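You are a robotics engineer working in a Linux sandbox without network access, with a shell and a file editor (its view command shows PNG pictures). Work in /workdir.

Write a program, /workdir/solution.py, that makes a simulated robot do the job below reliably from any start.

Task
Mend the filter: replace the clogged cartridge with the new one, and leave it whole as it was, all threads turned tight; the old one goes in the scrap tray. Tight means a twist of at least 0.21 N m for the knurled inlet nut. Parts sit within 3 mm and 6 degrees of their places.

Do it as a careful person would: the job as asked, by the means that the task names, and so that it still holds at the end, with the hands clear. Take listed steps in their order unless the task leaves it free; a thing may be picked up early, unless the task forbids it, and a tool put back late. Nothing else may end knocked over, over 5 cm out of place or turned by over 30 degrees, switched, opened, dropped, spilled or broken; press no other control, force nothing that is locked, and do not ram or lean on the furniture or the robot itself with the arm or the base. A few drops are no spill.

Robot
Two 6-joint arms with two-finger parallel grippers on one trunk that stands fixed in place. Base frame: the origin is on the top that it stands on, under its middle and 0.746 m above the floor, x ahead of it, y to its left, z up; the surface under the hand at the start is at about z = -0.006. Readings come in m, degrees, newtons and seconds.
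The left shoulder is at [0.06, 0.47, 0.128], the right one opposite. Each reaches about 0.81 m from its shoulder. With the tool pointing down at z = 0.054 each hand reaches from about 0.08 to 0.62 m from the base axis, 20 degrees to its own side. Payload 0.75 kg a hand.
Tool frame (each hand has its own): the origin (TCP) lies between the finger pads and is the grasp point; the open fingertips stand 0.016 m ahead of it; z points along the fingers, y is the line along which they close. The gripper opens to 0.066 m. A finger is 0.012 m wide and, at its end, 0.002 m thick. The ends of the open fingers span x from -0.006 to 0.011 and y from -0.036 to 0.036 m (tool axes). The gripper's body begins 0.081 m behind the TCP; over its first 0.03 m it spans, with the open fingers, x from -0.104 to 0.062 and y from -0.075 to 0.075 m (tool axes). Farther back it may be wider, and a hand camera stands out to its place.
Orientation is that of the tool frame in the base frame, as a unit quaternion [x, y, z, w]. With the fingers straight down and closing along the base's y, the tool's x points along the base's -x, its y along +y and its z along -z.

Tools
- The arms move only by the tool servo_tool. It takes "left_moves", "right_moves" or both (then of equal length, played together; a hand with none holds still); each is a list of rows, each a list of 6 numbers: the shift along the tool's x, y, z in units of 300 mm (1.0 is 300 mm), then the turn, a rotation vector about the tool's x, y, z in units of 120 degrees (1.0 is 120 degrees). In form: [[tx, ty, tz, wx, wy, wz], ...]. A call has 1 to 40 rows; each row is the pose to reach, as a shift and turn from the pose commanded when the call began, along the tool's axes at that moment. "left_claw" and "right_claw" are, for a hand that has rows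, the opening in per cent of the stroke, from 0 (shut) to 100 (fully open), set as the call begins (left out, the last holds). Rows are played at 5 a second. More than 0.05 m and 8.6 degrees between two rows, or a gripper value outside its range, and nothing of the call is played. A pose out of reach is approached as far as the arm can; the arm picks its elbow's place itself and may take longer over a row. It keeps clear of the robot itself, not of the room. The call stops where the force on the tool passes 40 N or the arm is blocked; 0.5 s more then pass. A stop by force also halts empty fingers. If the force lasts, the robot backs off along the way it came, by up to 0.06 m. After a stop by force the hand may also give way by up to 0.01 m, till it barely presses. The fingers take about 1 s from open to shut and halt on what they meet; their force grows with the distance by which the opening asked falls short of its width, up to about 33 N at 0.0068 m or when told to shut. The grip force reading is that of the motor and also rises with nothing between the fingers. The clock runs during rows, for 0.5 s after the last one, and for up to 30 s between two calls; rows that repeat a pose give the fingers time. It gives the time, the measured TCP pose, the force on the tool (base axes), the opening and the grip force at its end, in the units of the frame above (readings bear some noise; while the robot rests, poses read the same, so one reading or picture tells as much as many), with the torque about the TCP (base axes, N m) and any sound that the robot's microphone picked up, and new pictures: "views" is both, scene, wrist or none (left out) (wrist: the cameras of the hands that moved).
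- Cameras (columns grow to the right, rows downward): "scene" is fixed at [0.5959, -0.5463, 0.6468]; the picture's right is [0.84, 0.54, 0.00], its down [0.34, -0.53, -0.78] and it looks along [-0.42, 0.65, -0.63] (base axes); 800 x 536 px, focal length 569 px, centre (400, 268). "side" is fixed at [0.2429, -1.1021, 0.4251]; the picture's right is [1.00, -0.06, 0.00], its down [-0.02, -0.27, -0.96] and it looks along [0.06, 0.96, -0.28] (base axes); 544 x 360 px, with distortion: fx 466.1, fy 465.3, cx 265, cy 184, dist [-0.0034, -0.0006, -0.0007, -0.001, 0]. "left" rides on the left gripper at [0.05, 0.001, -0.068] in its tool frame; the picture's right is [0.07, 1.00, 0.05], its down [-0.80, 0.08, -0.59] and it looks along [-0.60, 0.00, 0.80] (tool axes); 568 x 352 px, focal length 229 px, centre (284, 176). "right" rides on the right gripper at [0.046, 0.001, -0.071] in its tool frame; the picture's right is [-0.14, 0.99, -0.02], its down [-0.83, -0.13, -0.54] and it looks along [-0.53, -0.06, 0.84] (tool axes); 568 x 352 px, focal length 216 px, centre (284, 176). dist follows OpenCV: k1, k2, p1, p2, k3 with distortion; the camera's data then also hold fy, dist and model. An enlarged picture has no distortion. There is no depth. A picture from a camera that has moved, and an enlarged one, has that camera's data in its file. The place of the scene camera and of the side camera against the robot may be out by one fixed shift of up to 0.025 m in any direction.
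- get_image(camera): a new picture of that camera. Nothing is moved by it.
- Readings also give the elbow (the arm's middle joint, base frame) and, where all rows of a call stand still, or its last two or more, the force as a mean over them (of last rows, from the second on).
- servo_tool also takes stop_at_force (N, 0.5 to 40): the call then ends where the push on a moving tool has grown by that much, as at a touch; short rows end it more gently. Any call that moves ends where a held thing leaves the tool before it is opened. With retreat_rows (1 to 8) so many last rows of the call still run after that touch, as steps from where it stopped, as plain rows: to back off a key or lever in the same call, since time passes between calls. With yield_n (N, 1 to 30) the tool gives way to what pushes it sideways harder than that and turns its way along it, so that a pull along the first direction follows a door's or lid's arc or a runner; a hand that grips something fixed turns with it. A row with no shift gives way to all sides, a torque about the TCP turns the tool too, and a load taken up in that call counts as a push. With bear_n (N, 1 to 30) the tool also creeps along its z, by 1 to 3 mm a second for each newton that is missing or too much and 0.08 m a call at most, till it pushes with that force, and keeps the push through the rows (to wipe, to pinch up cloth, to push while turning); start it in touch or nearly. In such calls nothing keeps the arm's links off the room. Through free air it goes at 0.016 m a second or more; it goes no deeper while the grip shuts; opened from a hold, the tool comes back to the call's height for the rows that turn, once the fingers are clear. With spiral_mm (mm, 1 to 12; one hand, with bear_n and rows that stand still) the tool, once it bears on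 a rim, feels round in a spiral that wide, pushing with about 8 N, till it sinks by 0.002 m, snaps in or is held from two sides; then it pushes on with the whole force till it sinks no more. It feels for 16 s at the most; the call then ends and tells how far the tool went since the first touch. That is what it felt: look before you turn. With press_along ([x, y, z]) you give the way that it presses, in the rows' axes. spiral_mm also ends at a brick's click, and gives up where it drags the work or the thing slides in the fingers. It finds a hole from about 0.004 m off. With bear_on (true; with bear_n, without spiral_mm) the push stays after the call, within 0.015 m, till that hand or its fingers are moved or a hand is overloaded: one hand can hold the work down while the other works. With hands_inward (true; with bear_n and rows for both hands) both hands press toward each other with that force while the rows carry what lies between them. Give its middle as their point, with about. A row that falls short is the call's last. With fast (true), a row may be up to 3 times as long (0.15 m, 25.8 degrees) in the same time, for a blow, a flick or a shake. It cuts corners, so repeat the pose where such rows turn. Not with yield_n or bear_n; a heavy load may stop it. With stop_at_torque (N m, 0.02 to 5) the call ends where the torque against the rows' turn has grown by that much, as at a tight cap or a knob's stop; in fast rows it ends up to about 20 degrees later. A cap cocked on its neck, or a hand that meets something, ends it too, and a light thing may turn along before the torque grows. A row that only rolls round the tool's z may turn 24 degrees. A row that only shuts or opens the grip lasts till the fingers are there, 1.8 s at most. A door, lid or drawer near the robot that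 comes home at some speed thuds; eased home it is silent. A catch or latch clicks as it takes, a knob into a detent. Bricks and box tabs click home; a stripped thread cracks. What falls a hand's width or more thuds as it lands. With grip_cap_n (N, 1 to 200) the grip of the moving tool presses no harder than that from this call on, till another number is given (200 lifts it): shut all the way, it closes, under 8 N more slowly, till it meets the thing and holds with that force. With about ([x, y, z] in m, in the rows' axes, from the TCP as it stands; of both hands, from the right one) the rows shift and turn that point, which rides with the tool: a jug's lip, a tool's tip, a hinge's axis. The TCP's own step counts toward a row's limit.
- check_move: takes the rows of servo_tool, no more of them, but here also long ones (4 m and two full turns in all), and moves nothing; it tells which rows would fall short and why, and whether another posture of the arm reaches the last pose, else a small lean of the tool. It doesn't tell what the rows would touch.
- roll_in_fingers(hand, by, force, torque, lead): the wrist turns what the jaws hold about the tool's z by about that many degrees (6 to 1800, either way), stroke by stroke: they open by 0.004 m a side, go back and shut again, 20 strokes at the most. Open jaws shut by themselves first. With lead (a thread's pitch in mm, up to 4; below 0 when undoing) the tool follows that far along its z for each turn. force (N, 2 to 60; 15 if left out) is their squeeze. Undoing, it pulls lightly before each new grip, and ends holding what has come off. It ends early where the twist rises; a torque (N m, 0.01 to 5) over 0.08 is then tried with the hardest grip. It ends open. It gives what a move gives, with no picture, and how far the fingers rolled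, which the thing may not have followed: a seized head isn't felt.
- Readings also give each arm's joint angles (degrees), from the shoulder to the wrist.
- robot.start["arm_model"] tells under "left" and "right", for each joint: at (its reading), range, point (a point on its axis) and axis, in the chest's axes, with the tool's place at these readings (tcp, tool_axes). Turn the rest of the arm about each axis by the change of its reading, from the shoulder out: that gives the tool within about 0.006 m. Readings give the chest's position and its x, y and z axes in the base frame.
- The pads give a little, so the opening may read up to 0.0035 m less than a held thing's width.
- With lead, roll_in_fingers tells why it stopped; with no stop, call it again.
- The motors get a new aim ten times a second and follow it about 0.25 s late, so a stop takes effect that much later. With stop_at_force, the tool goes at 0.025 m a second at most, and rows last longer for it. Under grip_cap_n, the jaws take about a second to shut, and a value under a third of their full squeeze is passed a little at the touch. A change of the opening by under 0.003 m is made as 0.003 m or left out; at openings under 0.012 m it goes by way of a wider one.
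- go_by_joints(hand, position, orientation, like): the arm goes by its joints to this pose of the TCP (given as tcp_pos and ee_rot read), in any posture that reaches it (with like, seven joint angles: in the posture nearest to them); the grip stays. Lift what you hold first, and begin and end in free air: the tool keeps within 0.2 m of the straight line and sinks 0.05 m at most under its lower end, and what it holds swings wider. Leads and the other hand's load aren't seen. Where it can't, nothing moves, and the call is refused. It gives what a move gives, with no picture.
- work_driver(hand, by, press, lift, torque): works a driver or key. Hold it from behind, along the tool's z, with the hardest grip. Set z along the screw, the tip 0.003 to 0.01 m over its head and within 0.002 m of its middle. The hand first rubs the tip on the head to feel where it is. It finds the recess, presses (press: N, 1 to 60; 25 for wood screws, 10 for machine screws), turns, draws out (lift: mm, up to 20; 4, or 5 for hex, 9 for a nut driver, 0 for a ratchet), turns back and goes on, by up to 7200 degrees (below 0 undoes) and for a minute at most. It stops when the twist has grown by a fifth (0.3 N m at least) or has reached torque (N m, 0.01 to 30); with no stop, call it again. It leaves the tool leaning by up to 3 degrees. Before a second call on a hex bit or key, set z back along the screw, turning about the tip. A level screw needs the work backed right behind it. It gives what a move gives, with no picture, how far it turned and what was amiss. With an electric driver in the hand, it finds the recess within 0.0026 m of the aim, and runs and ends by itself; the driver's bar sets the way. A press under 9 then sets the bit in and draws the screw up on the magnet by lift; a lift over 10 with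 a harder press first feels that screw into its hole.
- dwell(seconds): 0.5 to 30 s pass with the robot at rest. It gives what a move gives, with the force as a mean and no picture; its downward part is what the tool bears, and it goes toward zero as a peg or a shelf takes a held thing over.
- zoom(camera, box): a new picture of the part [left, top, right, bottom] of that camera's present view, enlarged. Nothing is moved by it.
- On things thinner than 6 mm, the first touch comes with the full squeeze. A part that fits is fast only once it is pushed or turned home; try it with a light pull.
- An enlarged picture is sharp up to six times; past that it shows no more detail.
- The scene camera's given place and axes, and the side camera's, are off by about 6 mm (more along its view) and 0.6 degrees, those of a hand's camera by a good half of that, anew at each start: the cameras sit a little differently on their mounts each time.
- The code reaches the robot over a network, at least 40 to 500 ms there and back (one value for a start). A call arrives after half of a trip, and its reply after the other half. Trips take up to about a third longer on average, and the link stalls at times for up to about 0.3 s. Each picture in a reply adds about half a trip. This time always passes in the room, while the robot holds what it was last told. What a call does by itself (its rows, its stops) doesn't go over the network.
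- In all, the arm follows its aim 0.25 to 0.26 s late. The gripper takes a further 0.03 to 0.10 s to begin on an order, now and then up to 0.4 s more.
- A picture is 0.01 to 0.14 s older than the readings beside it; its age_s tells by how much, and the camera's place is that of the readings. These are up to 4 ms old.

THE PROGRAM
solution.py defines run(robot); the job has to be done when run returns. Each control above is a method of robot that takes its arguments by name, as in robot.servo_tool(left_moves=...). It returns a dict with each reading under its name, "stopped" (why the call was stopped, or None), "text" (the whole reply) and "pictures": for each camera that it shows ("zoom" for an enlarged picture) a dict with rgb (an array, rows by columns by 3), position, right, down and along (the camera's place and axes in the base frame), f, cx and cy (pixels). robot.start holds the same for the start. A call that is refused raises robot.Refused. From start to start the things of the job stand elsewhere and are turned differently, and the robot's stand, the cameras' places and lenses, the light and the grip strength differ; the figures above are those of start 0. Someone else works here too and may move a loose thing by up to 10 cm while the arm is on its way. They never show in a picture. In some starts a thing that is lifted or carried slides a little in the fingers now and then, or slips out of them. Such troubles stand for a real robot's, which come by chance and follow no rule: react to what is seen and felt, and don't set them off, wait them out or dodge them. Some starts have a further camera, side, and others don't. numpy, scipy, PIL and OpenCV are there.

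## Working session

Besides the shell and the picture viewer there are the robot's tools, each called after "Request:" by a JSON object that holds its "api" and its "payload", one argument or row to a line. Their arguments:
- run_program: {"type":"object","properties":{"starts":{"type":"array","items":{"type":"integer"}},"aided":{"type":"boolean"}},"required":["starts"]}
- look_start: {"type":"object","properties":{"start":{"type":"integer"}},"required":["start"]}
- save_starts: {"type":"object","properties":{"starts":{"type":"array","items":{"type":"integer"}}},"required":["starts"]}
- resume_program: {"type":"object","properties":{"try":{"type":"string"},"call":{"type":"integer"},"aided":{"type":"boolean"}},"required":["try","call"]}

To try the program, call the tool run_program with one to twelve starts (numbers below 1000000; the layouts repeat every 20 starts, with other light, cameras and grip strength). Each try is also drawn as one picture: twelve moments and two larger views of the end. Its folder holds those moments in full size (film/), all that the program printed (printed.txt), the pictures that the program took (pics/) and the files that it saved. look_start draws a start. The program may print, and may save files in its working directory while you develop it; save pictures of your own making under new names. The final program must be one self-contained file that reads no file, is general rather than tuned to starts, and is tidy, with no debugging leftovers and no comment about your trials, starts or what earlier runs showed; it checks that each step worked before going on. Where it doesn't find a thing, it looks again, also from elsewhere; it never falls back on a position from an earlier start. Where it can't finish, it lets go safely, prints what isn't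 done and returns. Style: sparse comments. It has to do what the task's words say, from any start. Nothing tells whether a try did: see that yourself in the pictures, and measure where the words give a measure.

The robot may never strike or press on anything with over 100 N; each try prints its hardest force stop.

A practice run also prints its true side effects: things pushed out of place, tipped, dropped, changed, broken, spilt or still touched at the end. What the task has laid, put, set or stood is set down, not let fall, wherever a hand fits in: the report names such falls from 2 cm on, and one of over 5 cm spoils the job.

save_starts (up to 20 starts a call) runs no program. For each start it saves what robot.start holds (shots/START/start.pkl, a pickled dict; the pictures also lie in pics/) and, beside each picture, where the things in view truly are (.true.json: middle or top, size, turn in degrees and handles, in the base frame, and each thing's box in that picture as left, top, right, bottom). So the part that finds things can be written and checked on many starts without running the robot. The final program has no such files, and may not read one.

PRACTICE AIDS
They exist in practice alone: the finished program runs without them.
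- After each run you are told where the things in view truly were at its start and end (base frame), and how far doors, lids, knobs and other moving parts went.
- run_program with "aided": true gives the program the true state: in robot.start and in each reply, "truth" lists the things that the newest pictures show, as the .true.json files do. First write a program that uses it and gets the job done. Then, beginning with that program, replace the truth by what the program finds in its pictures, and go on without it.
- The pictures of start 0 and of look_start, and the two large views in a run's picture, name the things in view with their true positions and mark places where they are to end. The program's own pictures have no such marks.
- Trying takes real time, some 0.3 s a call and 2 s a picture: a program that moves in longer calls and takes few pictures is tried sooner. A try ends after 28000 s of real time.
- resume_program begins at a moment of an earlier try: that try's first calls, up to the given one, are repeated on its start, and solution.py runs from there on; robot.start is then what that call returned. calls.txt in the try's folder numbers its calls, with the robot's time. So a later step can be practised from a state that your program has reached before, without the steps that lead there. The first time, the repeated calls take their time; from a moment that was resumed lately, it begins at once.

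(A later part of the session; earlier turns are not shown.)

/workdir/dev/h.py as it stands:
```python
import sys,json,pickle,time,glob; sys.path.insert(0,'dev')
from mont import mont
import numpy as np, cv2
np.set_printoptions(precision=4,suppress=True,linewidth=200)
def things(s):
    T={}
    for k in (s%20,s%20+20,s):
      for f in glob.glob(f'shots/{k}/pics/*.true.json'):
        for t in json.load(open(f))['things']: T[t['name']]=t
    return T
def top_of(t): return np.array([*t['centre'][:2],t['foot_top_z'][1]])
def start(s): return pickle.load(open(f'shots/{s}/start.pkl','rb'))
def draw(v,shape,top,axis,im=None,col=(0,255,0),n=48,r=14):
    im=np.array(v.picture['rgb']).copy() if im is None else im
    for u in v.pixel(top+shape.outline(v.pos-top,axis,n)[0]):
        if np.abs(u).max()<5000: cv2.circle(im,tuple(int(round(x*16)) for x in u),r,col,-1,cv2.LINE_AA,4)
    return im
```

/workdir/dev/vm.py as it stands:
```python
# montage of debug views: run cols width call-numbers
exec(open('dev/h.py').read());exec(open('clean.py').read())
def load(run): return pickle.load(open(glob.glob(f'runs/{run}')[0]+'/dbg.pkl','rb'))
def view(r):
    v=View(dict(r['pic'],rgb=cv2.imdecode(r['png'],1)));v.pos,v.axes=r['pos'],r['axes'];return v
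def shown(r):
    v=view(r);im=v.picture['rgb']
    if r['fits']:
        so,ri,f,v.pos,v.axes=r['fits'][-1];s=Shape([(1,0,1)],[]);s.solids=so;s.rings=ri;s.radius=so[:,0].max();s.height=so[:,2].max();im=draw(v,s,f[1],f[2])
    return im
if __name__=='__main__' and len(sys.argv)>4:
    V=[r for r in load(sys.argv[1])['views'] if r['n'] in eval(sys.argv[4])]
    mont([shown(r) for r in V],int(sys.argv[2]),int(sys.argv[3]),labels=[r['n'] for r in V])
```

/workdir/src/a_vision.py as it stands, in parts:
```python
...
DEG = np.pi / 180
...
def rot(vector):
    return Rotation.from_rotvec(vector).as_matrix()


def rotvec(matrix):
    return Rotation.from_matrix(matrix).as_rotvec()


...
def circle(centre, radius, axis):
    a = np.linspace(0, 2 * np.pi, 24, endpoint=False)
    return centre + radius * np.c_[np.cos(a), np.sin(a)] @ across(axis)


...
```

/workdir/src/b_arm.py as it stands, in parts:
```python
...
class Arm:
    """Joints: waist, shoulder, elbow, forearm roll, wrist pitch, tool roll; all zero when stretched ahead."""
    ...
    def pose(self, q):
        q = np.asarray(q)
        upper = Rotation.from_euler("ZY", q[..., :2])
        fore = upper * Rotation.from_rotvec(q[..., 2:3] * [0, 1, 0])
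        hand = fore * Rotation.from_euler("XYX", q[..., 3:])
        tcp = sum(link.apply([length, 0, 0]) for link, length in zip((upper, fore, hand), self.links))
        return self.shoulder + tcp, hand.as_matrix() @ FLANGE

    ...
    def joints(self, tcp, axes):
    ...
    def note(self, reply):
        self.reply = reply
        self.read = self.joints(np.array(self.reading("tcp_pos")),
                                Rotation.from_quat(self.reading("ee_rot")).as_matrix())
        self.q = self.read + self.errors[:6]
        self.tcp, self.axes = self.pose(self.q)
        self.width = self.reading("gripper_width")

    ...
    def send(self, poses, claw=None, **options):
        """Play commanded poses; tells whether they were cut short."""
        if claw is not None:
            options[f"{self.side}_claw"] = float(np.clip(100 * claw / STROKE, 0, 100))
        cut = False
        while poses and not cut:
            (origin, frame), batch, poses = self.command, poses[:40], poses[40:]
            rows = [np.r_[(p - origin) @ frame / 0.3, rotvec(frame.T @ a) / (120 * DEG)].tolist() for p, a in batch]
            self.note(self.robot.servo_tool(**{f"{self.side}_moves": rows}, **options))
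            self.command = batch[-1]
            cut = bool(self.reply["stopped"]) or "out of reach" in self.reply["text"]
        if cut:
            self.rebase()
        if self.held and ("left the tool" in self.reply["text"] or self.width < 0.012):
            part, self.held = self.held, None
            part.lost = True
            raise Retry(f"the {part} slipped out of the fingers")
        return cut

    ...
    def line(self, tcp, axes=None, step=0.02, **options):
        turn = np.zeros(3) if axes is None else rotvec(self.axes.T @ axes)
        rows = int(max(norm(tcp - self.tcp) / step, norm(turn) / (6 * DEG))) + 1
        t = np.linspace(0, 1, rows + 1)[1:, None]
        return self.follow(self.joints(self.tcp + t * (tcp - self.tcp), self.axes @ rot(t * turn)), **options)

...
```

```bash
cd /workdir && awk '/\[116 /{f=1} f' runs/015_start4/printed.txt | grep -v "locate\|colour\|settle\|feel\|roll" | cut -c1-170 | head -75
```

```text
[116   212]     ! ['heard: thud', 'stopped in row 8 (left hand): the held thing left the tool; the commanded pose is now the measured one']
the nut slipped out of the fingers
[116   212] STEP nut aside
[116   212]  RECOVER nut
[118   217]   SEARCH nut
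[127   235]  spot [144.  180.   21.1] bare 0.061
[127   235]  plan left [ 31.4 261.8   6.7] q [-96.  -87.8 137.1  -2.9  40.   -3.8] lean 2
[129   238]  sight nut True [ 31.6 264.   19.8] TRUE err [-5.4 -3.  -0.2] tilt 0
[135   247]  grip nut 0.68 [-1.1 -0.2 -6.4] [-0.2  0. ] w 0.032 top-foot [-228.2  160.3   46.1] TRUE err [-5.9 -3.2 -1.7] tilt 1
[135   247]  SET_DOWN left [144.  180.   21.1]
[137   250]   grip nut 0.60 [-0.4 -0.5 -7.1] [ 2.8 -0. ] w 0.032 top-foot [-116.3   79.9   47.3] TRUE err [-7.  -3.7 -0.5] tilt 1
[142   258]  sight nut True [145.5 180.5  19.7] TRUE err [-6.5 -3.5 -0.3] tilt 0
[142   258] STEP shell aside
[142   258]  spot [260.  248.   77.8] bare 0.06
[142   258]  plan left [259.3 102.5 100.5] q [-61.5 -63.6  83.5   0.   70.2  -1.5] lean 0
[144   262]  sight shell True [259.3 102.6 120.4] TRUE err [-8.7 -5.4  0.4] tilt 0
[150   276]  grip shell 0.62 [  0.7   0.1 -19.2] [-0.2 -0. ] w 0.0556 top-foot [ -1.2  -1.6 234.3] TRUE err [-8.9 -5.2  0.6] tilt 0
[150   276]  SET_DOWN left [260.  248.   77.8]
[152   282]   grip shell 0.59 [  0.9  -0.2 -19.2] [-0.2 -0. ] w 0.0556 top-foot [  1.1 146.9 105.2] TRUE err [-6.6 -5.6  0.4] tilt 0
[157   290]  sight shell True [260.  247.2  77.3] TRUE err [-6.  -5.8  0.3] tilt 0
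[159   294] sight carbon cartridge True [259.4 102.6 114. ] TRUE err [-8.6 -5.4 -0. ] tilt 0
[159   294] STEP carbon cartridge aside
[159   294]  spot [372. 196.  18.] bare 0.06
[159   294]  plan left [259.3 102.5 111.8] q [-61.5 -64.3  82.2  -0.   72.1  -1.5] lean 0
[161   296]  sight carbon cartridge True [259.2 102.4 114.2] TRUE err [-8.8 -5.6  0.2] tilt 0
[168   308]  grip carbon cartridge 0.66 [-1.  -0.4 -1.2] [ 0.2 -0. ] w 0.0438 top-foot [ -0.3  -0.  171.8] TRUE err [-9.  -5.5  0. ] tilt 0
[168   308]  SET_DOWN left [372. 196.  18.]
[170   312]   grip carbon cartridge 0.70 [-1.2  0.4 -1.4] [ 0.2 -0. ] w 0.0438 top-foot [112.4  96.5  44.5] TRUE err [-6.3 -7.1 -0.3] tilt 0
[175   320]  sight carbon cartridge True [370.3 196.2  17.5] TRUE err [-5.7 -6.8  0.5] tilt 0
[177   324] sight clogged cartridge True [259.8 102.7  90.8] TRUE err [-8.2 -5.3  0.8] tilt 0
[177   324] STEP clogged cartridge tray
[177   324]  plan left [259.3 102.5  88. ] q [-61.5 -62.8  84.8   0.   68.   -1.5] lean 0
[179   326]  sight clogged cartridge True [259.5 102.9  90.8] TRUE err [-8.5 -5.1  0.8] tilt 0
[187   340]  grip clogged cartridge 0.77 [ 0.2  0.2 -1.9] [-0.1  0. ] w 0.0438 top-foot [  0.1  -0.7 174.5] TRUE err [-8.5 -5.2 -0.2] tilt 0
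[187   340]  BIN left
[189   344]   tray_in left [206.4 -49.2  -2.3] [0.216, -0.042, 0.004]
[189   344]   SET_DOWN left [206.4 -49.2  21.5]
[191   348]    grip clogged cartridge 0.82 [-0.1  0.2 -2. ] [-0.1  0. ] w 0.0438 top-foot [ -56.  -150.1   61. ] TRUE err [-10.7  -4.6   0.3] tilt 0
[196   357]  sight clogged cartridge True [207.  -48.3  21.3] TRUE err [-10.   -4.3   0.3] tilt 0
[196   357] STEP new cartridge filter
[196   357]  plan left [344.2 -66.   18.8] q [-62.3 -31.1  45.5   0.9  59.8  -2.7] lean 16
[198   359]  sight new cartridge True [344.6 -66.9  19.7] TRUE err [-11.4  -5.9   2.7] tilt 0
[206   371]  grip new cartridge 0.70 [-3.3  0.3 -2.3] [-15.2  -0. ] w 0.0438 top-foot [  88.4 -171.8   43.1] TRUE err [-11.3  -7.3   0.3] tilt 0
[206   371]  THREAD_ON left
[208   376]   grip new cartridge 0.67 [-3.3  0.2 -1.4] [-15.2  -0. ] w 0.0438 top-foot [  0.6  -4.  178.7] TRUE err [-9.1 -5.6 -0. ] tilt 1
[217   393]   grip new cartridge 0.49 [-3.1 -0.1 -1.7] [-15.2  -0. ] w 0.0438 top-foot [ 0.2 -0.5 95.4] TRUE err [-8.5 -6.1 -0.4] tilt 0
[220   396]  sight new cartridge True [260.2 102.2  90.5] TRUE err [-7.8 -5.8  0.5] tilt 0
[220   396] STEP carbon cartridge filter
[220   396]  plan left [370.3 196.2  15. ] q [-41.4 -57.   91.5  -0.   55.5  -1.4] lean 0
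[222   401]  sight carbon cartridge True [370.3 196.3  17.9] TRUE err [-5.7 -6.7  0.9] tilt 0
[228   410]  grip carbon cartridge 0.70 [-0.5  0.3 -2.6] [-0.2 -0. ] w 0.0438 top-foot [109.4  92.4  41.7] TRUE err [-6.3 -7.1 -0. ] tilt 1
[228   410]  THREAD_ON left
[230   414]   grip carbon cartridge 0.67 [-0.1  0.1 -2.3] [-0.2 -0. ] w 0.0438 top-foot [ -1.6  -0.3 175.7] TRUE err [-8.3 -5.9 -1.1] tilt 1
[234   423]   grip carbon cartridge 0.60 [-0.3  0.2 -2.5] [-0.2 -0. ] w 0.0438 top-foot [  1.    0.1 119.3] TRUE err [-7.7 -5.5 -0.5] tilt 0
[237   427]  sight carbon cartridge True [260.1 102.5 113.6] TRUE err [-7.9 -5.5 -0.4] tilt 0
[237   427] STEP shell filter
[237   427]  plan left [260.  247.2  57.3] q [-48.1 -79.9 114.9  -0.   55.    1.9] lean 0
[239   431]  sight shell True [260.  247.1  77.3] TRUE err [-6.  -5.9  0.3] tilt 0
[246   442]  grip shell 0.60 [  0.7  -0.  -19.5] [-0.2  0. ] w 0.0556 top-foot [  1.8 144.9 102.9] TRUE err [-5.9 -5.7  0.1] tilt 0
[246   442]  THREAD_ON left
[247   446]     ! ['stopped in row 10 (left hand): the held thing left the tool; the commanded pose is now the measured one']
the shell slipped out of the fingers
[247   446] STEP shell filter
[247   446]  RECOVER shell
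[249   451]   SEARCH shell
[265   489]  plan left [124.5 254.8  49.8] q [-98.9 -74.3 121.4  30.3  74.1  32.3] lean 40
[267   493]  sight shell True [ 91.1 222.7  35.3] TRUE err [-40.9 -22.3 -18.7] tilt 90
[267   493]  plan left [127.4 245.4  40.5] q [-98.1 -71.5 120.   31.   72.6  32.1] lean 40
[269   495]  sight shell True [ 92.  221.9  34.5] TRUE err [-40.  -23.1 -19.5] tilt 90
[275   505]  grip shell 0.37 [-50.5  -0.1 -15. ] [-44.2   0. ] w 0.0542 top-foot [-172.7  116.    43.4] TRUE err [-43.3 -26.5 -35.3] tilt 90
[277   507]  grip shell 0.36 [-51.6  -0.2 -14.5] [-44.2  -0. ] w 0.0542 top-foot [-173.3  115.4   59.2] TRUE err [-44.  -27.2 -36.6] tilt 89
[277   507]  THREAD_ON left
[279   515]   grip shell 0.36 [-48.9   1.  -15.9] [-44.2  -0. ] w 0.0542 top-foot [ -1.5   5.9 233.9] TRUE err [-7.1 -6.6  1.1] tilt 1
[281   519]   grip shell 0.38 [-47.9   1.  -16.1] [-44.2  -0. ] w 0.0542 top-foot [  1.   -0.5 232. ] TRUE err [-8.7 -5.   0.2] tilt 1
the shell sits askew in the fingers
```

```bash
cd /workdir && awk '/\[272 /{f=1} f' runs/015_start12/printed.txt | grep -v "locate\|colour" | cut -c1-150 | head -64 | tail -44; python3 dev/vm.py 015_start12 4 330 '(238,243,257,270,143,145,147,160,162,164,166,168,170)'
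```

```text
[298   535]   grip new cartridge 0.78 [ 1.3 -0.7 -1.3] [8.2 0. ] w 0.0417 top-foot [  0.6  -1.2 161.1] TRUE err [10.1  1.  -0.3] tilt 1
the new cartridge caught on its way down
[299   537]   feel False left [-0.6  0.3  2.1] F [-3.4, 7.4, -3.5]
[300   537]   grip new cartridge 0.79 [ 1.  -0.7 -1.5] [8.2 0. ] w 0.0417 top-foot [  0.3  -0.9 170.6] TRUE err [ 9.8  1.2 -0.8] tilt 1
the new cartridge would not go on
[300   537] STEP new cartridge filter
[300   537]  spot [128.  156.   16.3] bare 0.133
[300   537]  SET_DOWN left [128.  156.   16.3]
[302   543]   grip new cartridge 0.76 [ 1.3 -0.5 -1.9] [8.2 0. ] w 0.0417 top-foot [-153.2  154.4   50.6] TRUE err [ 9.3  0.5 -0.8] tilt 2
[304   548]   feel True left [-1.8 -0.3  7.8] F [-0.5, 2.5, 0.4]
[306   552]  plan left [126.2 155.7  13.6] q [-78.1 -70.8 113.4   0.   47.3   1.9] lean 0
[308   553]  sight new cartridge True [126.3 155.4  15.8] TRUE err [9.3 0.4 0.8] tilt 0
[310   556]  settle [-0.2 -0.5  4.8] rot [-0.2 -0.2 -0.2] calls 2
[311   559]  feel False left [ 0.3 -0.8 -0.2] F [0.8, -1.4, 1.2]
[313   563]  feel False left [ 0.6 -1.1  0. ] F [0.5, 0.3, -4.0]
[314   563]  grip new cartridge 0.76 [ 0.5 -0.5 -2.9] [0.2 0. ] w 0.0417 top-foot [-152.8  154.2   41.7] TRUE err [8.8 0.4 0.4] tilt 0
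[314   563]  THREAD_ON left
[316   569]   grip new cartridge 0.75 [ 0.  -0.6 -2.7] [ 0.2 -0. ] w 0.0417 top-foot [  2.8   0.6 164. ] TRUE err [10.4  1.8 -0.3] tilt 1
[322   577]   settle [-0.3 -0.5 -0.5] rot [0.3 0.2 0.1] calls 6
[323   578]   feel True left [-0.2  0.  64.9] F [1.7, -5.7, 2.1]
[324   580]   feel True left [ 0.  -0.5 56.7] F [3.9, -9.3, 2.0]
[325   587]   feel False left [-0.  -0.7 10.5] F [-1.0, 1.3, 3.8]
[326   587]   grip new cartridge 0.53 [ 0.4 -0.3 -2. ] [0.2 0. ] w 0.0417 top-foot [ 0.  -0.2 96.8] TRUE err [10.6  1.9 -1.6] tilt 2
the new cartridge caught on its way down
[327   593]   feel False left [ 0.2  1.6 12. ] F [-4.3, 8.8, -3.3]
[328   593]   grip new cartridge 0.74 [ 0.2 -0.3 -2.6] [ 0.2 -0. ] w 0.0417 top-foot [  0.3   1.3 180.9] TRUE err [ 9.9  2.4 -1.5] tilt 4
[330   596]   grip new cartridge 0.73 [ 0.4 -0.4 -2.6] [0.2 0. ] w 0.0417 top-foot [  0.4   1.  180.4] TRUE err [ 9.9  2.2 -1. ] tilt 2
[337   605]   settle [-0.7  0.5 -7.5] rot [ 1.1  0.6 -0. ] calls 7
[338   606]   feel True left [-0.3  0.7 57.5] F [0.1, -1.2, -1.7]
[339   608]   feel True left [-0.2  0.9 55.8] F [-2.7, 2.4, -2.7]
[340   609]   feel True left [ 0.4  0.3 53.6] F [1.5, -2.5, -0.2]
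[341   610]   feel True left [ 0.   0.6 52.3] F [3.4, -6.1, 2.0]
[342   610]   grip new cartridge 0.78 [ 0.6 -0.4 -2.8] [ 0.2 -0. ] w 0.0417 top-foot [ -0.1   0.7 139.5] TRUE err [10.5  1.8  0.1] tilt 1
the new cartridge caught on its way down
[343   613]   feel False left [ 0.1  0.9 -1.9] F [-1.1, 2.7, -3.2]
[344   613]   grip new cartridge 0.76 [ 0.4 -0.3 -2.8] [0.2 0. ] w 0.0417 top-foot [  0.2   1.6 166.4] TRUE err [ 9.7  1.7 -1. ] tilt 1
[346   616]   grip new cartridge 0.69 [ 0.1 -0.3 -3. ] [0.2 0. ] w 0.0417 top-foot [  0.7   1.3 177.7] TRUE err [10.2  1.4 -0.7] tilt 1
[348   619]   settle [0.  0.  6.8] rot [-0.2 -0.4  0.2] calls 2
[349   620]   feel True left [-0.8  0.9 71.3] F [-2.7, 6.9, -2.5]
[350   628]   feel False left [ 0.4 -1.5  8.5] F [0.2, -0.8, 2.7]
[351   628]   grip new cartridge 0.60 [ 0.4 -0.4 -2.4] [0.2 0. ] w 0.0417 top-foot [-0.5 -0.  94.9] TRUE err [10.   2.1 -0.4] tilt 1
[354   632]  sight new cartridge True [279.3  -0.3  87.3] TRUE err [10.3  1.7  2.3] tilt 0
[354   632] STEP carbon cartridge filter
[354   632]  plan left [151.   57.9  13. ] q [-77.6 -55.5  89.4   0.   56.1   2.4] lean 0
```

View /workdir/pics/a.png

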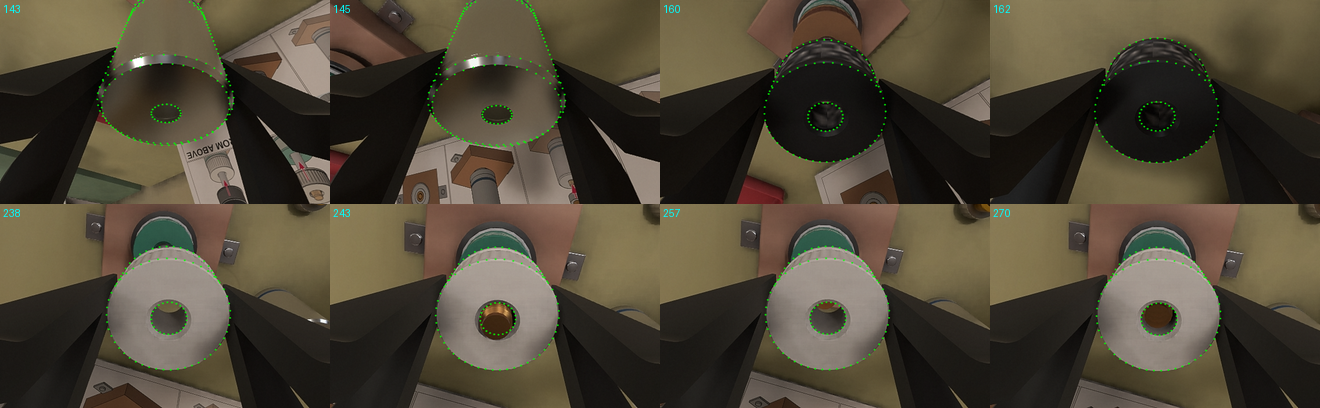

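```bash
cd /workdir && cat > dev/dyn.py <<'E'
exec(open('dev/vm.py').read())
import matplotlib; matplotlib.use('Agg'); import matplotlib.pyplot as plt
class R: pass
def jac(a,q):
    p,A=a.pose(q);ps,As=a.pose(q+1e-5*np.eye(6))
    return np.c_[ps-p,rotvec(As@A.T)]/1e-5
def series(run,s):
    r=R();r.start=start(s);arms={k:Arm(r,k) for k in('left','right')};out=[];seg={'left':0,'right':0}
    for n,sd,a,rep in load(run)['calls']:
        A=arms[sd];row=np.array(a[sd+'_moves'][-1]);p,F=A.command;before=A.read
        A.note(rep);cut=bool(rep['stopped']) or 'out of reach' in rep['text']
        if cut: A.command=A.pose(A.read);seg[sd]+=1
        else: A.command=(p+F@row[:3]*.3,F@rot(row[3:]*120*DEG))
        tau=jac(A,A.read)@np.r_[rep[sd+'_contact_force'],rep[sd+'_ft_torque']]
        out.append(dict(n=n,sd=sd,seg=seg[sd],cut=cut,q=A.read,dq=A.read-before,e=A.joints(*A.command)-A.read,tau=tau,a=a,rep=rep))
    return out
if __name__=='__main__':
    fig,ax=plt.subplots(3,5,figsize=(18,10))
    for i,s in enumerate((11,12,7)):
        S=[x for x in series(f'015_start{s}',s) if x['sd']=='left']
        for j in range(5):
            ax[i,j].scatter([x['e'][j]/DEG for x in S],[x['tau'][j] for x in S],c=[x['seg']%10 for x in S],cmap='tab10',s=8);ax[i,j].grid()
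    plt.tight_layout();plt.savefig('pics/a.png',dpi=75)
E
python3 dev/dyn.py
```

```text
Traceback (most recent call last):
  File "/workdir/dev/dyn.py", line 2, in <module>
    import matplotlib; matplotlib.use('Agg'); import matplotlib.pyplot as plt
    ^^^^^^^^^^^^^^^^^
ModuleNotFoundError: No module named 'matplotlib'
```

View /workdir/pics/a.png

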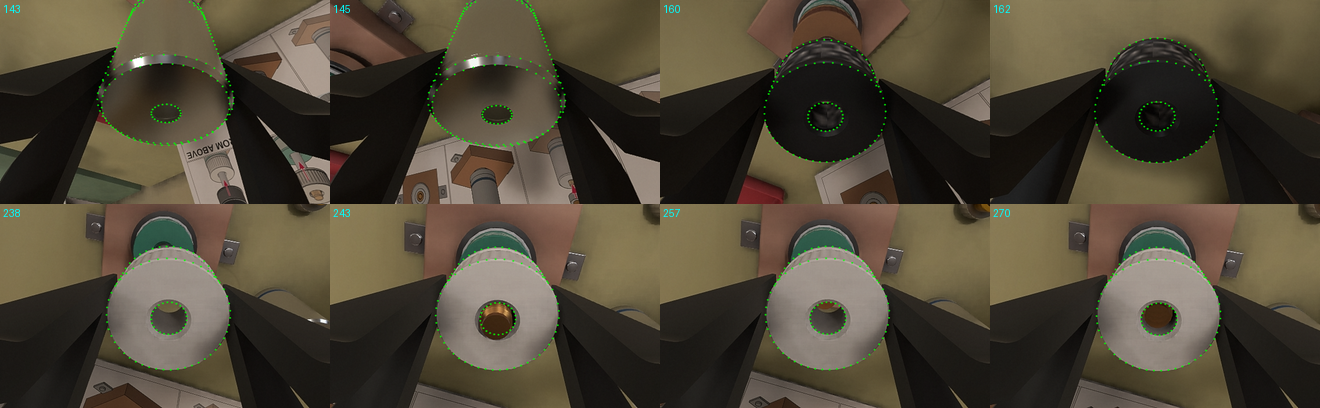

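```bash
cd /workdir && python3 - <<'E'
t=open('dev/dyn.py').read()
t=t.replace("import matplotlib; matplotlib.use('Agg'); import matplotlib.pyplot as plt",'''COL=[(200,0,0),(0,140,0),(0,0,220),(200,140,0),(160,0,160),(0,160,160),(0,0,0),(255,100,100),(100,100,255),(120,120,120)]
def sc(x,y,c=None,lab='',W=330,H=250):
    x,y=np.array(x,float),np.array(y,float);im=np.full((H,W,3),255,np.uint8);x0,x1,y0,y1=*np.percentile(x,[.5,99.5]),*np.percentile(y,[.5,99.5])
    P=lambda a,b:(int(15+(a-x0)/(x1-x0+1e-9)*(W-30)),int(H-20-(b-y0)/(y1-y0+1e-9)*(H-40)))
    cv2.line(im,P(0,y0),P(0,y1),(200,)*3);cv2.line(im,P(x0,0),P(x1,0),(200,)*3)
    for i in range(len(x)): cv2.circle(im,P(x[i],y[i]),2,COL[0 if c is None else c[i]%10],-1)
    cv2.putText(im,f'{lab} x {x0:.2f}..{x1:.2f} y {y0:.2f}..{y1:.2f}',(3,12),0,.42,(0,0,0));cv2.rectangle(im,(0,0),(W-1,H-1),(0,0,0));return im
def show(rows): cv2.imwrite('pics/a.png',np.vstack([np.hstack(r) for r in rows])[...,::-1])''')
t=t[:t.index("if __name__")]+'''if __name__=='__main__':
    rows=[]
    for i,s in enumerate((11,12,7)):
        S=[x for x in series(f'015_start{s}',s) if x['sd']=='left' and x['seg']<6]
        rows.append([sc([x['e'][j]/DEG for x in S],[x['tau'][j] for x in S],[x['seg'] for x in S],f'j{j}') for j in (0,1,2,4)])
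    show(rows)
'''
open('dev/dyn.py','w').write(t)
E
python3 dev/dyn.py
```

```text
(no output)
```

View /workdir/pics/a.png

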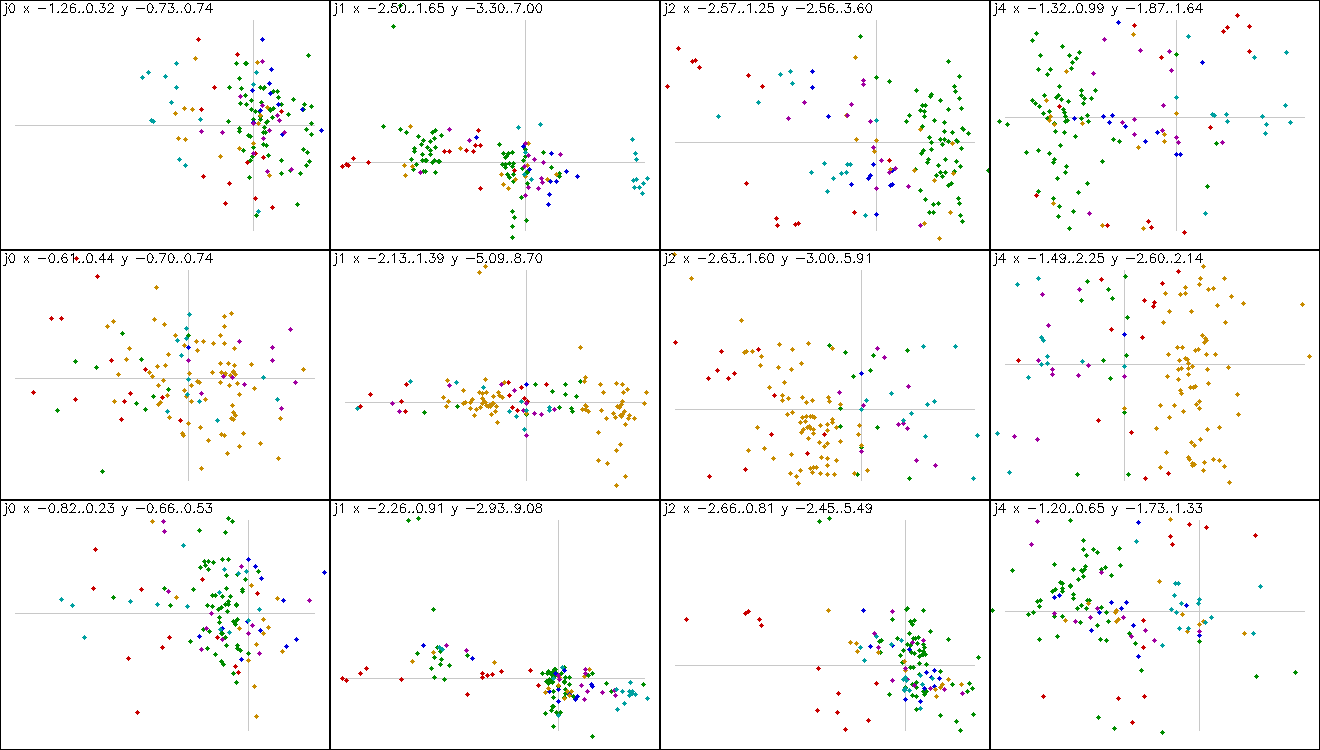

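```bash
cd /workdir && cat > dev/dyn2.py <<'E'
exec(open('dev/dyn.py').read().split("if __name__")[0])
def series(run,s):
    r=R();r.start=start(s);arms={k:Arm(r,k) for k in('left','right')};out=[];seg={'left':0,'right':0}
    for n,sd,a,rep in load(run)['calls']:
        A=arms[sd];rows=np.array([[0.]*6]+a[sd+'_moves']);p,F=A.command;before=A.read
        P,FF=p+rows[:,:3]@F.T*.3,F@rot(rows[:,3:]*120*DEG);c=A.joints(P,FF)
        A.note(rep);cut=bool(rep['stopped']) or 'out of reach' in rep['text']
        out.append(dict(n=n,sd=sd,seg=seg[sd],cut=cut,q=A.read,q0=before,c=c,a=a,rep=rep,w=A.width,F=np.array(rep[sd+'_contact_force']),J=jac(A,A.read),A=A))
        if cut: A.command=A.pose(A.read);seg[sd]+=1
        else: A.command=(P[-1],FF[-1])
    return out
def last_run(c):
    # signed length of the final monotone stretch of the command
    d=np.diff(c);tot=0
    for x in d[::-1]:
        if abs(x)<.02*DEG: continue
        if tot*x<0: break
        tot+=x
    return tot
if __name__=='__main__':
    rows=[]
    for s in (11,12,7,9):
        S=[x for x in series(f'015_start{s}',s) if x['sd']=='left' and not x['cut'] and 'stop_at_torque' not in x['a']]
        seg=np.bincount([x['seg'] for x in S]).argmax()
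        row=[]
        for j in (0,1,2,4):
            T=[x for x in S if x['seg']==seg and x['rep']['left_grip_force']<10 and abs(last_run(x['c'][:,j]))>0]
            row.append(sc([np.clip((x['q']-x['q0'])[j]/DEG,-1.5,1.5) if len(x['c'])<6 else 2*np.sign(last_run(x['c'][:,j])) for x in T],[(x['c'][-1]-x['q'])[j]/DEG for x in T],[int(last_run(x['c'][:,j])>0) for x in T],f'j{j}',H=200))
        rows.append(row)
    show(rows)
E
python3 dev/dyn2.py
```

```text
(no output)
```

View /workdir/pics/a.png

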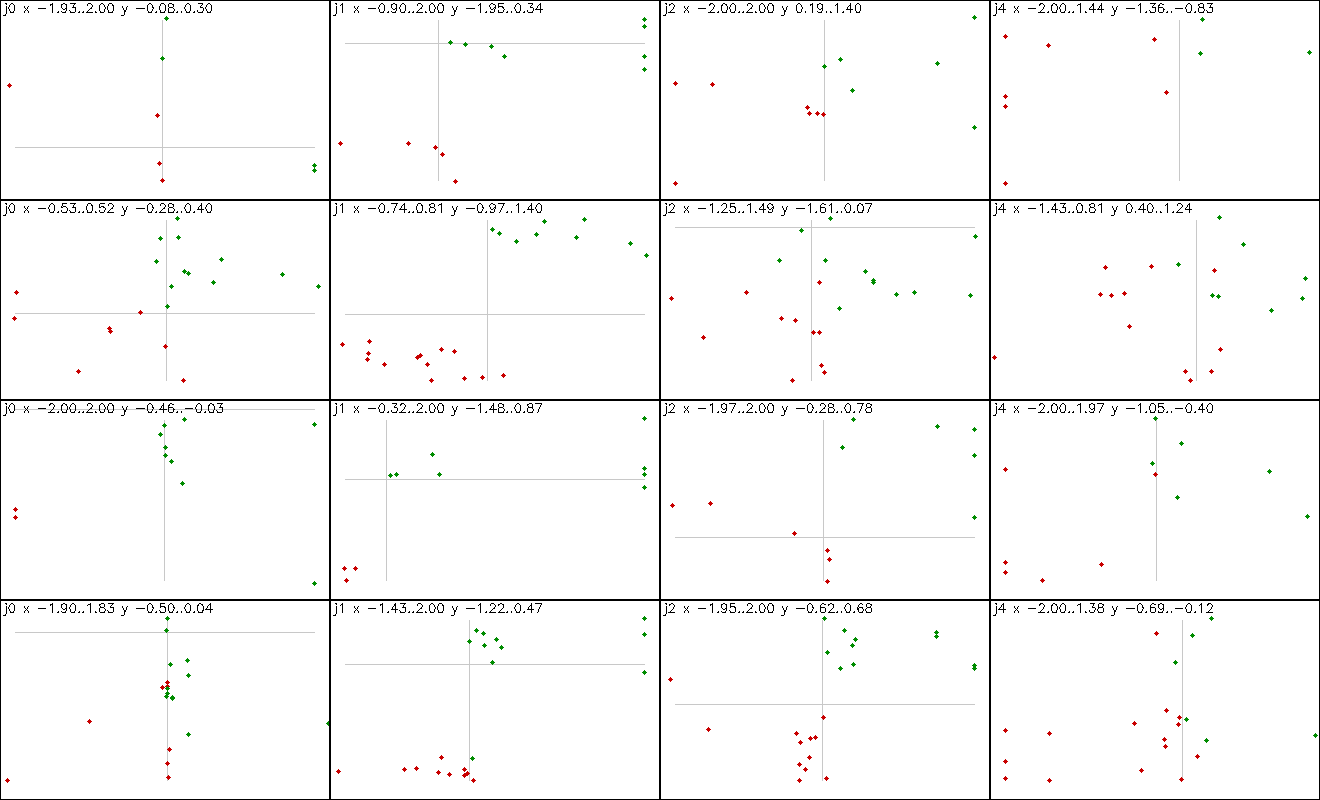

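```bash
cd /workdir && cat > dev/tr.py <<'E'
# trace of calls: run start a b
exec(open('dev/dyn2.py').read().split("if __name__=='__main__':\n    rows=[]")[0])
run=sys.argv[1];s=int(run.split('start')[1])%20;a,b=int(sys.argv[2]),int(sys.argv[3]);np.set_printoptions(precision=1,suppress=True,linewidth=200,formatter={'float':lambda x:f'{x:5.1f}'})
p0=None
for x in series(run,s):
    if a<=x['n']<=b:
        p,ax=x['A'].pose(x['q']);p0=p if p0 is None else p0
        print(x['n'],f"{len(x['c'])-1:2d}",'cut' if x['cut'] else '   ',f"w {x['w']*1e3:.0f} q5 {x['q'][5]/DEG:4.0f}",(p-p0)*1e3,'cmd',(x['A'].pose(x['c'][-1])[0]-p0)*1e3,'F',x['F'],'e',(x['c'][-1]-x['q'])[:5]/DEG,'ax',ax[:2,2]/DEG)
E
python3 dev/tr.py 015_start9 55 128 | awk 'NR<24 || NR>36'
```

```text
55 11     w 31 q5  -91 [  0.0   0.0   0.0] cmd [  0.5  -3.0   7.3] F [  0.0   1.4   0.1] e [ -0.1  -0.9  -0.2  -0.2  -0.6] ax [ -2.7  -1.5]
56  2     w 50 q5  -91 [  0.6  -1.1   0.6] cmd [  0.5  -3.0   7.3] F [  0.2   0.5  -3.6] e [ -0.1  -1.0   0.0  -0.1  -0.6] ax [ -2.6  -1.6]
57 10     w 50 q5   89 [  0.6  -1.2   0.6] cmd [  0.5  -3.0   7.3] F [  0.7  -1.1  -2.4] e [ -0.1  -1.0   0.0  -0.1  -0.6] ax [ -2.6  -1.6]
58  2     w 50 q5   89 [  0.5   0.2  -1.4] cmd [  0.2  -0.5  -4.6] F [  0.1  -1.8   3.7] e [  0.0   0.2   0.3  -0.3  -0.6] ax [ -2.6  -1.4]
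59  2     w 31 q5   89 [  1.0   0.1  -1.5] cmd [  0.2  -0.5  -4.6] F [  1.6  -4.6   2.3] e [ -0.1   0.2   0.3  -0.1  -0.5] ax [ -2.7  -1.5]
60 12     w 31 q5  -90 [ -1.0  -0.8  -0.7] cmd [  0.2  -0.5  -3.9] F [ -0.7  -1.4   7.9] e [  0.2   0.3   0.2   0.0  -0.4] ax [ -2.8  -1.6]
61  2     w 50 q5  -91 [  0.0  -0.3  -0.7] cmd [  0.2  -0.5  -3.9] F [ -0.8   0.0   2.9] e [  0.1   0.2   0.3  -0.1  -0.5] ax [ -2.7  -1.5]
62  9     w 50 q5   89 [  0.9   0.8  -3.1] cmd [  0.2  -0.5  -3.9] F [ -1.5   2.4  -0.4] e [ -0.1   0.0   0.1  -0.1  -0.4] ax [ -2.9  -1.2]
63  2     w 50 q5   89 [  0.9   0.2  -1.9] cmd [ -0.6  -4.0   8.0] F [  0.7  -0.4  -3.8] e [ -0.4  -1.2  -0.3  -0.2  -0.6] ax [ -3.0  -1.3]
64  2     w 31 q5   89 [  1.0   0.2  -0.9] cmd [ -0.6  -4.0   8.0] F [ -0.2   1.1  -0.4] e [ -0.4  -1.0  -0.4  -0.3  -0.4] ax [ -2.8  -1.5]
65 12     w 31 q5  -90 [ -1.1  -0.7  -0.3] cmd [ -0.6  -4.0   8.7] F [  1.5  -2.0   0.0] e [ -0.1  -0.9  -0.6  -0.1  -0.2] ax [ -2.9  -1.7]
66  2     w 50 q5  -91 [ -0.2  -1.9   2.3] cmd [ -0.6  -4.0   8.7] F [ -0.6   1.4  -3.6] e [ -0.2  -1.0   0.0  -0.1  -0.6] ax [ -2.8  -1.8]
67  9     w 50 q5   89 [ -0.2  -2.1   2.5] cmd [ -0.6  -4.0   8.7] F [ -0.9  -0.3  -2.1] e [ -0.1  -0.9   0.0  -0.2  -0.6] ax [ -2.7  -1.8]
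68  2     w 50 q5   89 [  1.1  -1.5   0.7] cmd [ -0.2  -1.1  -2.9] F [ -0.3  -0.5   0.7] e [ -0.1   0.0   0.7  -0.1  -0.7] ax [ -2.9  -1.6]
69  2     w 50 q5   89 [  0.5  -0.2   0.1] cmd [ -3.1  -0.9   5.2] F [  3.7  -5.8   1.5] e [ -0.5  -1.2   0.5  -0.1  -0.5] ax [ -2.9  -1.6]
70  2     w 31 q5   89 [  0.5  -0.1   0.3] cmd [ -3.1  -0.9   5.2] F [  4.0  -6.5   0.5] e [ -0.5  -1.1   0.5  -0.1  -0.6] ax [ -2.9  -1.6]
71 12     w 31 q5  -91 [ -0.8  -0.6   0.9] cmd [ -3.1  -0.9   5.9] F [  3.5  -5.1  -0.6] e [ -0.1  -1.1   0.4  -0.4  -0.5] ax [ -2.6  -1.5]
72  2     w 50 q5  -91 [ -0.8  -0.6   0.9] cmd [ -3.1  -0.9   5.9] F [  3.8  -6.9   1.6] e [ -0.2  -1.0   0.4  -0.3  -0.4] ax [ -2.7  -1.6]
73 10     w 50 q5   89 [ -1.2   0.3   1.1] cmd [ -3.1  -0.9   5.9] F [  2.3  -3.5  -1.5] e [ -0.2  -0.9   0.2  -0.3  -0.5] ax [ -2.7  -1.5]
74  2     w 50 q5   89 [  0.0   0.8   0.4] cmd [  0.6  -3.4   1.1] F [ -2.2   3.7   0.6] e [ -0.1   0.4  -0.6  -0.1  -0.3] ax [ -2.8  -1.5]
75  2     w 50 q5   89 [  0.6  -0.2  -0.1] cmd [  0.7  -4.3   1.3] F [ -3.1   5.1  -1.3] e [ -0.2   0.3  -0.6  -0.2  -0.2] ax [ -2.8  -1.4]
76  2     w 31 q5   90 [  0.5  -0.2  -0.4] cmd [  0.7  -4.3   1.3] F [ -4.0   6.8   0.4] e [ -0.2   0.1  -0.5  -0.1  -0.4] ax [ -3.0  -1.2]
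77 13     w 31 q5  -90 [ -0.6  -1.0   0.6] cmd [  0.7  -4.3   2.0] F [ -3.8   4.1  -0.9] e [ -0.0  -0.0  -0.3  -0.1  -0.6] ax [ -3.1  -1.1]
91 12     w 31 q5  -90 [ -0.2  -0.6   3.8] cmd [  0.9  -4.9   4.8] F [ -2.4   4.0   6.4] e [ -0.1   0.0  -0.2  -0.1  -0.9] ax [ -3.0  -1.1]
92  4     w 31 q5  -91 [ -0.6  -0.7   6.8] cmd [ -0.4  -3.8  21.1] F [ -0.7  -0.2 -20.1] e [ -0.1  -1.3  -1.0  -0.1   0.4] ax [ -3.0  -1.0]
93  2     w 31 q5  -91 [ -0.6  -0.7   6.5] cmd [ -2.0  -0.7  -0.7] F [ -0.8   1.5  11.9] e [ -0.1   0.5   0.7  -0.1  -0.8] ax [ -2.9  -1.1]
94  2     w 50 q5  -91 [ -0.8  -0.3   2.9] cmd [ -2.0  -0.7  -0.7] F [  0.4   0.2   2.9] e [ -0.1   0.2   0.4  -0.1  -0.5] ax [ -3.1  -0.8]
95 10     w 50 q5   89 [ -0.5   1.2  -0.1] cmd [ -2.0  -0.7  -0.7] F [ -0.1   1.7   1.6] e [ -0.3  -0.0   0.1  -0.1  -0.5] ax [ -3.3  -0.4]
96  2     w 50 q5   89 [ -0.5   0.5   2.8] cmd [ -2.1  -0.3   8.7] F [  2.6  -5.1  -0.1] e [ -0.2  -1.1   0.3  -0.2  -0.5] ax [ -3.0  -1.2]
97  2     w 50 q5   89 [  0.3  -0.9   5.0] cmd [  0.5  -4.9  14.3] F [  0.3  -0.3  -2.6] e [ -0.2  -1.0  -0.5  -0.1  -0.5] ax [ -2.9  -1.7]
98  2     w 30 q5   89 [  0.1  -0.5   5.8] cmd [  0.5  -4.9  14.3] F [ -2.3   4.5  -0.2] e [ -0.2  -0.9  -0.5  -0.1  -0.6] ax [ -2.9  -1.7]
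99 12     w 30 q5  -90 [ -0.5  -0.7   6.5] cmd [  0.5  -4.9  15.0] F [  0.7   0.9   0.0] e [ -0.1  -0.8  -0.6  -0.1  -0.4] ax [ -2.7  -1.8]
100  4     w 30 q5  -91 [ -0.4  -0.4   8.1] cmd [ -0.9  -3.8  23.0] F [ -0.4  -1.5 -22.1] e [ -0.3  -1.3  -1.2   0.0   0.6] ax [ -2.9  -1.7]
101  2     w 30 q5  -91 [ -0.4  -0.5   7.9] cmd [ -2.0  -1.5   2.3] F [  0.0   1.4  12.4] e [ -0.2   0.5   0.4  -0.2  -0.6] ax [ -2.7  -1.8]
102  2     w 50 q5  -91 [ -0.3  -0.6   5.6] cmd [ -2.0  -1.5   2.3] F [  0.4   0.1   3.5] e [ -0.2   0.1   0.5  -0.2  -0.7] ax [ -3.0  -1.4]
103 10     w 50 q5   89 [ -0.0  -1.2   4.5] cmd [ -2.0  -1.5   2.3] F [ -1.0   1.4   1.1] e [ -0.2  -0.0   0.4  -0.1  -0.4] ax [ -2.9  -1.5]
104  2     w 30 q5   89 [ -0.4  -0.8   4.2] cmd [ -2.0  -1.5   2.3] F [ -0.3   0.5   5.3] e [ -0.2  -0.0   0.4  -0.0  -0.5] ax [ -3.1  -1.4]
105 13     w 30 q5  -90 [  0.1  -0.4   4.8] cmd [ -2.0  -1.5   3.0] F [ -0.5   1.0   6.4] e [ -0.2   0.1   0.2  -0.2  -0.3] ax [ -2.8  -1.4]
106  4     w 30 q5  -90 [  0.2  -0.5   6.8] cmd [ -0.3  -3.5  21.3] F [  0.2  -1.2 -23.4] e [ -0.3  -1.4  -1.1   0.1   0.5] ax [ -3.1  -1.4]
107  2     w 30 q5  -91 [  0.2  -0.5   6.6] cmd [ -1.4  -1.2   0.6] F [ -0.5   1.5  13.3] e [ -0.2   0.3   0.7  -0.1  -1.0] ax [ -3.1  -1.3]
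108  2     w 50 q5  -91 [ -0.1  -0.2   3.7] cmd [ -1.4  -1.2   0.6] F [  1.0  -2.1   2.2] e [ -0.1   0.3   0.2  -0.2  -0.4] ax [ -3.0  -1.2]
109  9     w 50 q5   89 [ -0.0  -0.1   2.3] cmd [ -1.4  -1.2   0.6] F [  0.9  -0.7   2.4] e [ -0.2   0.2   0.1  -0.1  -0.3] ax [ -3.1  -1.2]
110  2     w 50 q5   88 [  1.3  -1.4   5.3] cmd [  0.6  -4.3  14.2] F [  1.3  -1.7  -1.9] e [ -0.2  -1.0  -0.4  -0.2  -0.2] ax [ -2.5  -1.7]
111  2     w 50 q5   89 [  0.2  -0.4   4.8] cmd [ -2.3   0.5   9.3] F [  2.6  -5.2   0.1] e [ -0.2  -1.0   0.4  -0.1  -0.1] ax [ -2.9  -1.5]
112  2     w 30 q5   89 [  0.2  -0.4   4.8] cmd [ -2.3   0.5   9.3] F [  4.3  -8.2   0.4] e [ -0.2  -1.0   0.4  -0.1  -0.1] ax [ -2.9  -1.5]
113 12     w 30 q5  -91 [ -0.3  -0.6   5.6] cmd [ -2.3   0.5  10.1] F [  3.7  -9.2   1.3] e [ -0.2  -0.8   0.2  -0.1   0.1] ax [ -2.9  -1.7]
114  4     w 30 q5  -91 [ -0.2  -0.6   7.0] cmd [ -1.1  -3.2  21.5] F [  0.8  -2.2 -21.9] e [ -0.2  -1.4  -1.0  -0.2   0.6] ax [ -2.9  -1.5]
115  2     w 30 q5  -91 [ -0.2  -0.6   6.8] cmd [ -2.5  -0.4   1.0] F [  0.9   0.1   6.4] e [ -0.2   0.4   0.6  -0.1  -0.5] ax [ -2.9  -1.5]
116  2     w 50 q5  -91 [ -0.6  -0.0   4.6] cmd [ -2.5  -0.4   1.0] F [  0.5  -1.1   2.9] e [ -0.2   0.2   0.4  -0.1  -0.5] ax [ -3.1  -1.2]
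117  9     w 50 q5   89 [ -0.8   0.7   2.3] cmd [ -2.5  -0.4   1.0] F [  0.3  -0.9   1.6] e [ -0.3   0.1   0.1  -0.0  -0.3] ax [ -3.3  -1.0]
118  2     w 50 q5   89 [ -0.2  -0.2   4.5] cmd [ -0.4  -3.5  13.6] F [ -0.1  -0.4  -3.2] e [ -0.2  -1.2  -0.2  -0.1  -0.6] ax [ -3.1  -1.2]
119  2     w 30 q5   89 [ -0.1  -0.4   6.3] cmd [ -0.4  -3.5  13.6] F [  0.1   1.4   0.5] e [ -0.2  -0.9  -0.2  -0.1  -0.5] ax [ -2.9  -1.5]
120 12     w 30 q5  -91 [ -0.0  -0.4   7.0] cmd [ -0.4  -3.5  14.4] F [ -0.6   1.7   0.4] e [ -0.2  -0.8  -0.3  -0.1  -0.4] ax [ -2.9  -1.6]
121  4     w 31 q5  -91 [ -0.1  -0.4   7.9] cmd [ -0.9  -2.6  23.1] F [  1.6  -2.9 -22.4] e [ -0.3  -1.4  -1.1   0.0   0.8] ax [ -3.0  -1.6]
122  2     w 30 q5  -91 [ -0.1  -0.5   7.8] cmd [ -1.8  -0.8   2.5] F [  1.8  -3.1  11.4] e [ -0.2   0.3   0.6  -0.1  -0.7] ax [ -3.0  -1.6]
123  2     w 50 q5  -91 [ -0.2  -0.0   5.8] cmd [ -1.8  -0.8   2.5] F [ -0.3   0.3   2.1] e [ -0.2   0.1   0.5  -0.2  -0.7] ax [ -3.1  -1.3]
124  9     w 50 q5   89 [  0.1  -0.3   4.3] cmd [ -1.8  -0.8   2.5] F [  0.4  -1.3   1.7] e [ -0.2   0.0   0.3  -0.2  -0.3] ax [ -3.1  -1.4]
125  2     w 30 q5   89 [ -0.1  -0.5   3.5] cmd [ -1.8  -0.8   2.5] F [  0.4  -0.8  -0.3] e [ -0.2   0.0   0.1  -0.0  -0.1] ax [ -3.2  -1.5]
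126 13     w 30 q5  -91 [ -0.1  -0.1   3.8] cmd [ -1.8  -0.9   3.3] F [ -0.4   0.7  -0.9] e [ -0.2   0.0   0.1  -0.2  -0.1] ax [ -3.1  -1.4]
127  4     w 30 q5  -91 [ -0.2   0.8   9.4] cmd [ -1.0  -2.4  19.9] F [  0.6   0.3  -4.6] e [ -0.2  -1.2  -0.4  -0.2  -0.3] ax [ -3.2  -1.1]
128  4     w 30 q5  -91 [  0.1   0.4  19.9] cmd [ -1.2  -1.3  29.9] F [ -0.3  -0.9  -4.1] e [ -0.2  -1.2  -0.4  -0.1   0.0] ax [ -3.1  -1.2]
```

```bash
cd /workdir && for s in 3 4 7 10 11 12; do echo == $s; awk '/SCREW_ON/{f=1} f' runs/015_start$s/printed.txt | grep "roll" | tail -9 | sed -E 's/.*roll ([0-9]+) (\w+) \[.* ([0-9.]+) *\] q ([-0-9.]+) F \[.*, ([-0-9.]+)\] Tz ([-0-9.]+).*/\1 \2 z\3 q\4 Fz\5 T\6/' | sed 's/False//' | tr '\n' '|'; echo; done
```

```text
== 3
179  z138.7 q89.2 Fz0.6 T0.07|179  z139.3 q89.8 Fz-2.3 T0.0|180  z138.7 q89.3 Fz-8.3 T0.06|180  z138.7 q89.6 Fz0.5 T0.06|180 True z141. q-61.9 Fz0.2 T-0.09|2  z141. q-61.9 Fz0.4 T0.17|2  z141. q-61.7 Fz0.2 T0.21|2  z140.9 q-60.2 Fz-0.2 T0.3|2  z141. q-59.0 Fz-0.5 T0.37|
== 4
179  z147.9 q89.8 Fz-0.4 T0.05|179  z147.4 q89.8 Fz0.3 T0.03|179  z145.2 q89.6 Fz-0.8 T0.06|180  z146.2 q89.9 Fz-3.3 T0.08|180  z145.5 q89.8 Fz-5.0 T0.03|180 True z143. q-0.8 Fz1.1 T-0.05|2  z143. q-0.8 Fz2.0 T0.05|2  z143. q-0.8 Fz0.8 T0.34|2  z143. q-0.1 Fz1.7 T0.42|
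== 7
179  z146.9 q89.5 Fz-0.9 T0.04|179  z146.6 q88.8 Fz0.2 T0.05|180  z146.2 q89.3 Fz0.2 T0.09|179  z145.9 q90.3 Fz-0.3 T0.05|180 True z146.4 q81.1 Fz-0.9 T-0.08|2  z146.4 q81.1 Fz0.6 T0.09|2  z146.4 q81.2 Fz-0.3 T0.32|2  z146.4 q82.2 Fz0.9 T0.33|2  z146.4 q83.4 Fz0.2 T0.43|
== 10
180  z145.2 q88.9 Fz-0.1 T0.07|180  z144.5 q89.5 Fz0.0 T0.03|180  z142.3 q89.7 Fz-0.6 T0.02|180  z141.3 q89.4 Fz-4.7 T0.02|179  z141.4 q89.2 Fz-7.3 T0.09|180 True z140.3 q64.7 Fz0.0 T-0.16|2  z140.3 q64.7 Fz0.3 T0.09|2  z140.3 q64.7 Fz-0.2 T0.3|2  z140.3 q64.7 Fz1.2 T0.52|
== 11
180  z141. q89.7 Fz3.3 T0.04|179  z139.4 q89.5 Fz-0.3 T0.05|180  z140. q89.6 Fz0.3 T0.04|180  z138.3 q89.3 Fz-1.8 T0.05|179  z137.5 q89.1 Fz-5.5 T0.04|180 True z136.7 q-53.3 Fz-0.2 T-0.2|2  z136.7 q-53.5 Fz-0.5 T0.0|2  z136.7 q-53.5 Fz0.2 T0.22|2  z136.7 q-53.4 Fz-0.1 T0.45|
== 12
179  z139.3 q89.6 Fz0.1 T0.02|179  z139.1 q89.4 Fz-1.3 T0.02|179  z138.2 q89.3 Fz0.2 T0.07|179  z140.2 q89.7 Fz0.3 T0.05|179  z139.2 q89.4 Fz2.2 T0.04|180 True z139.9 q-12.8 Fz1.0 T-0.16|2  z139.9 q-13.0 Fz0.5 T0.01|2  z139.9 q-13.0 Fz0.8 T0.24|2  z139.9 q-12.7 Fz5.9 T0.38|
```

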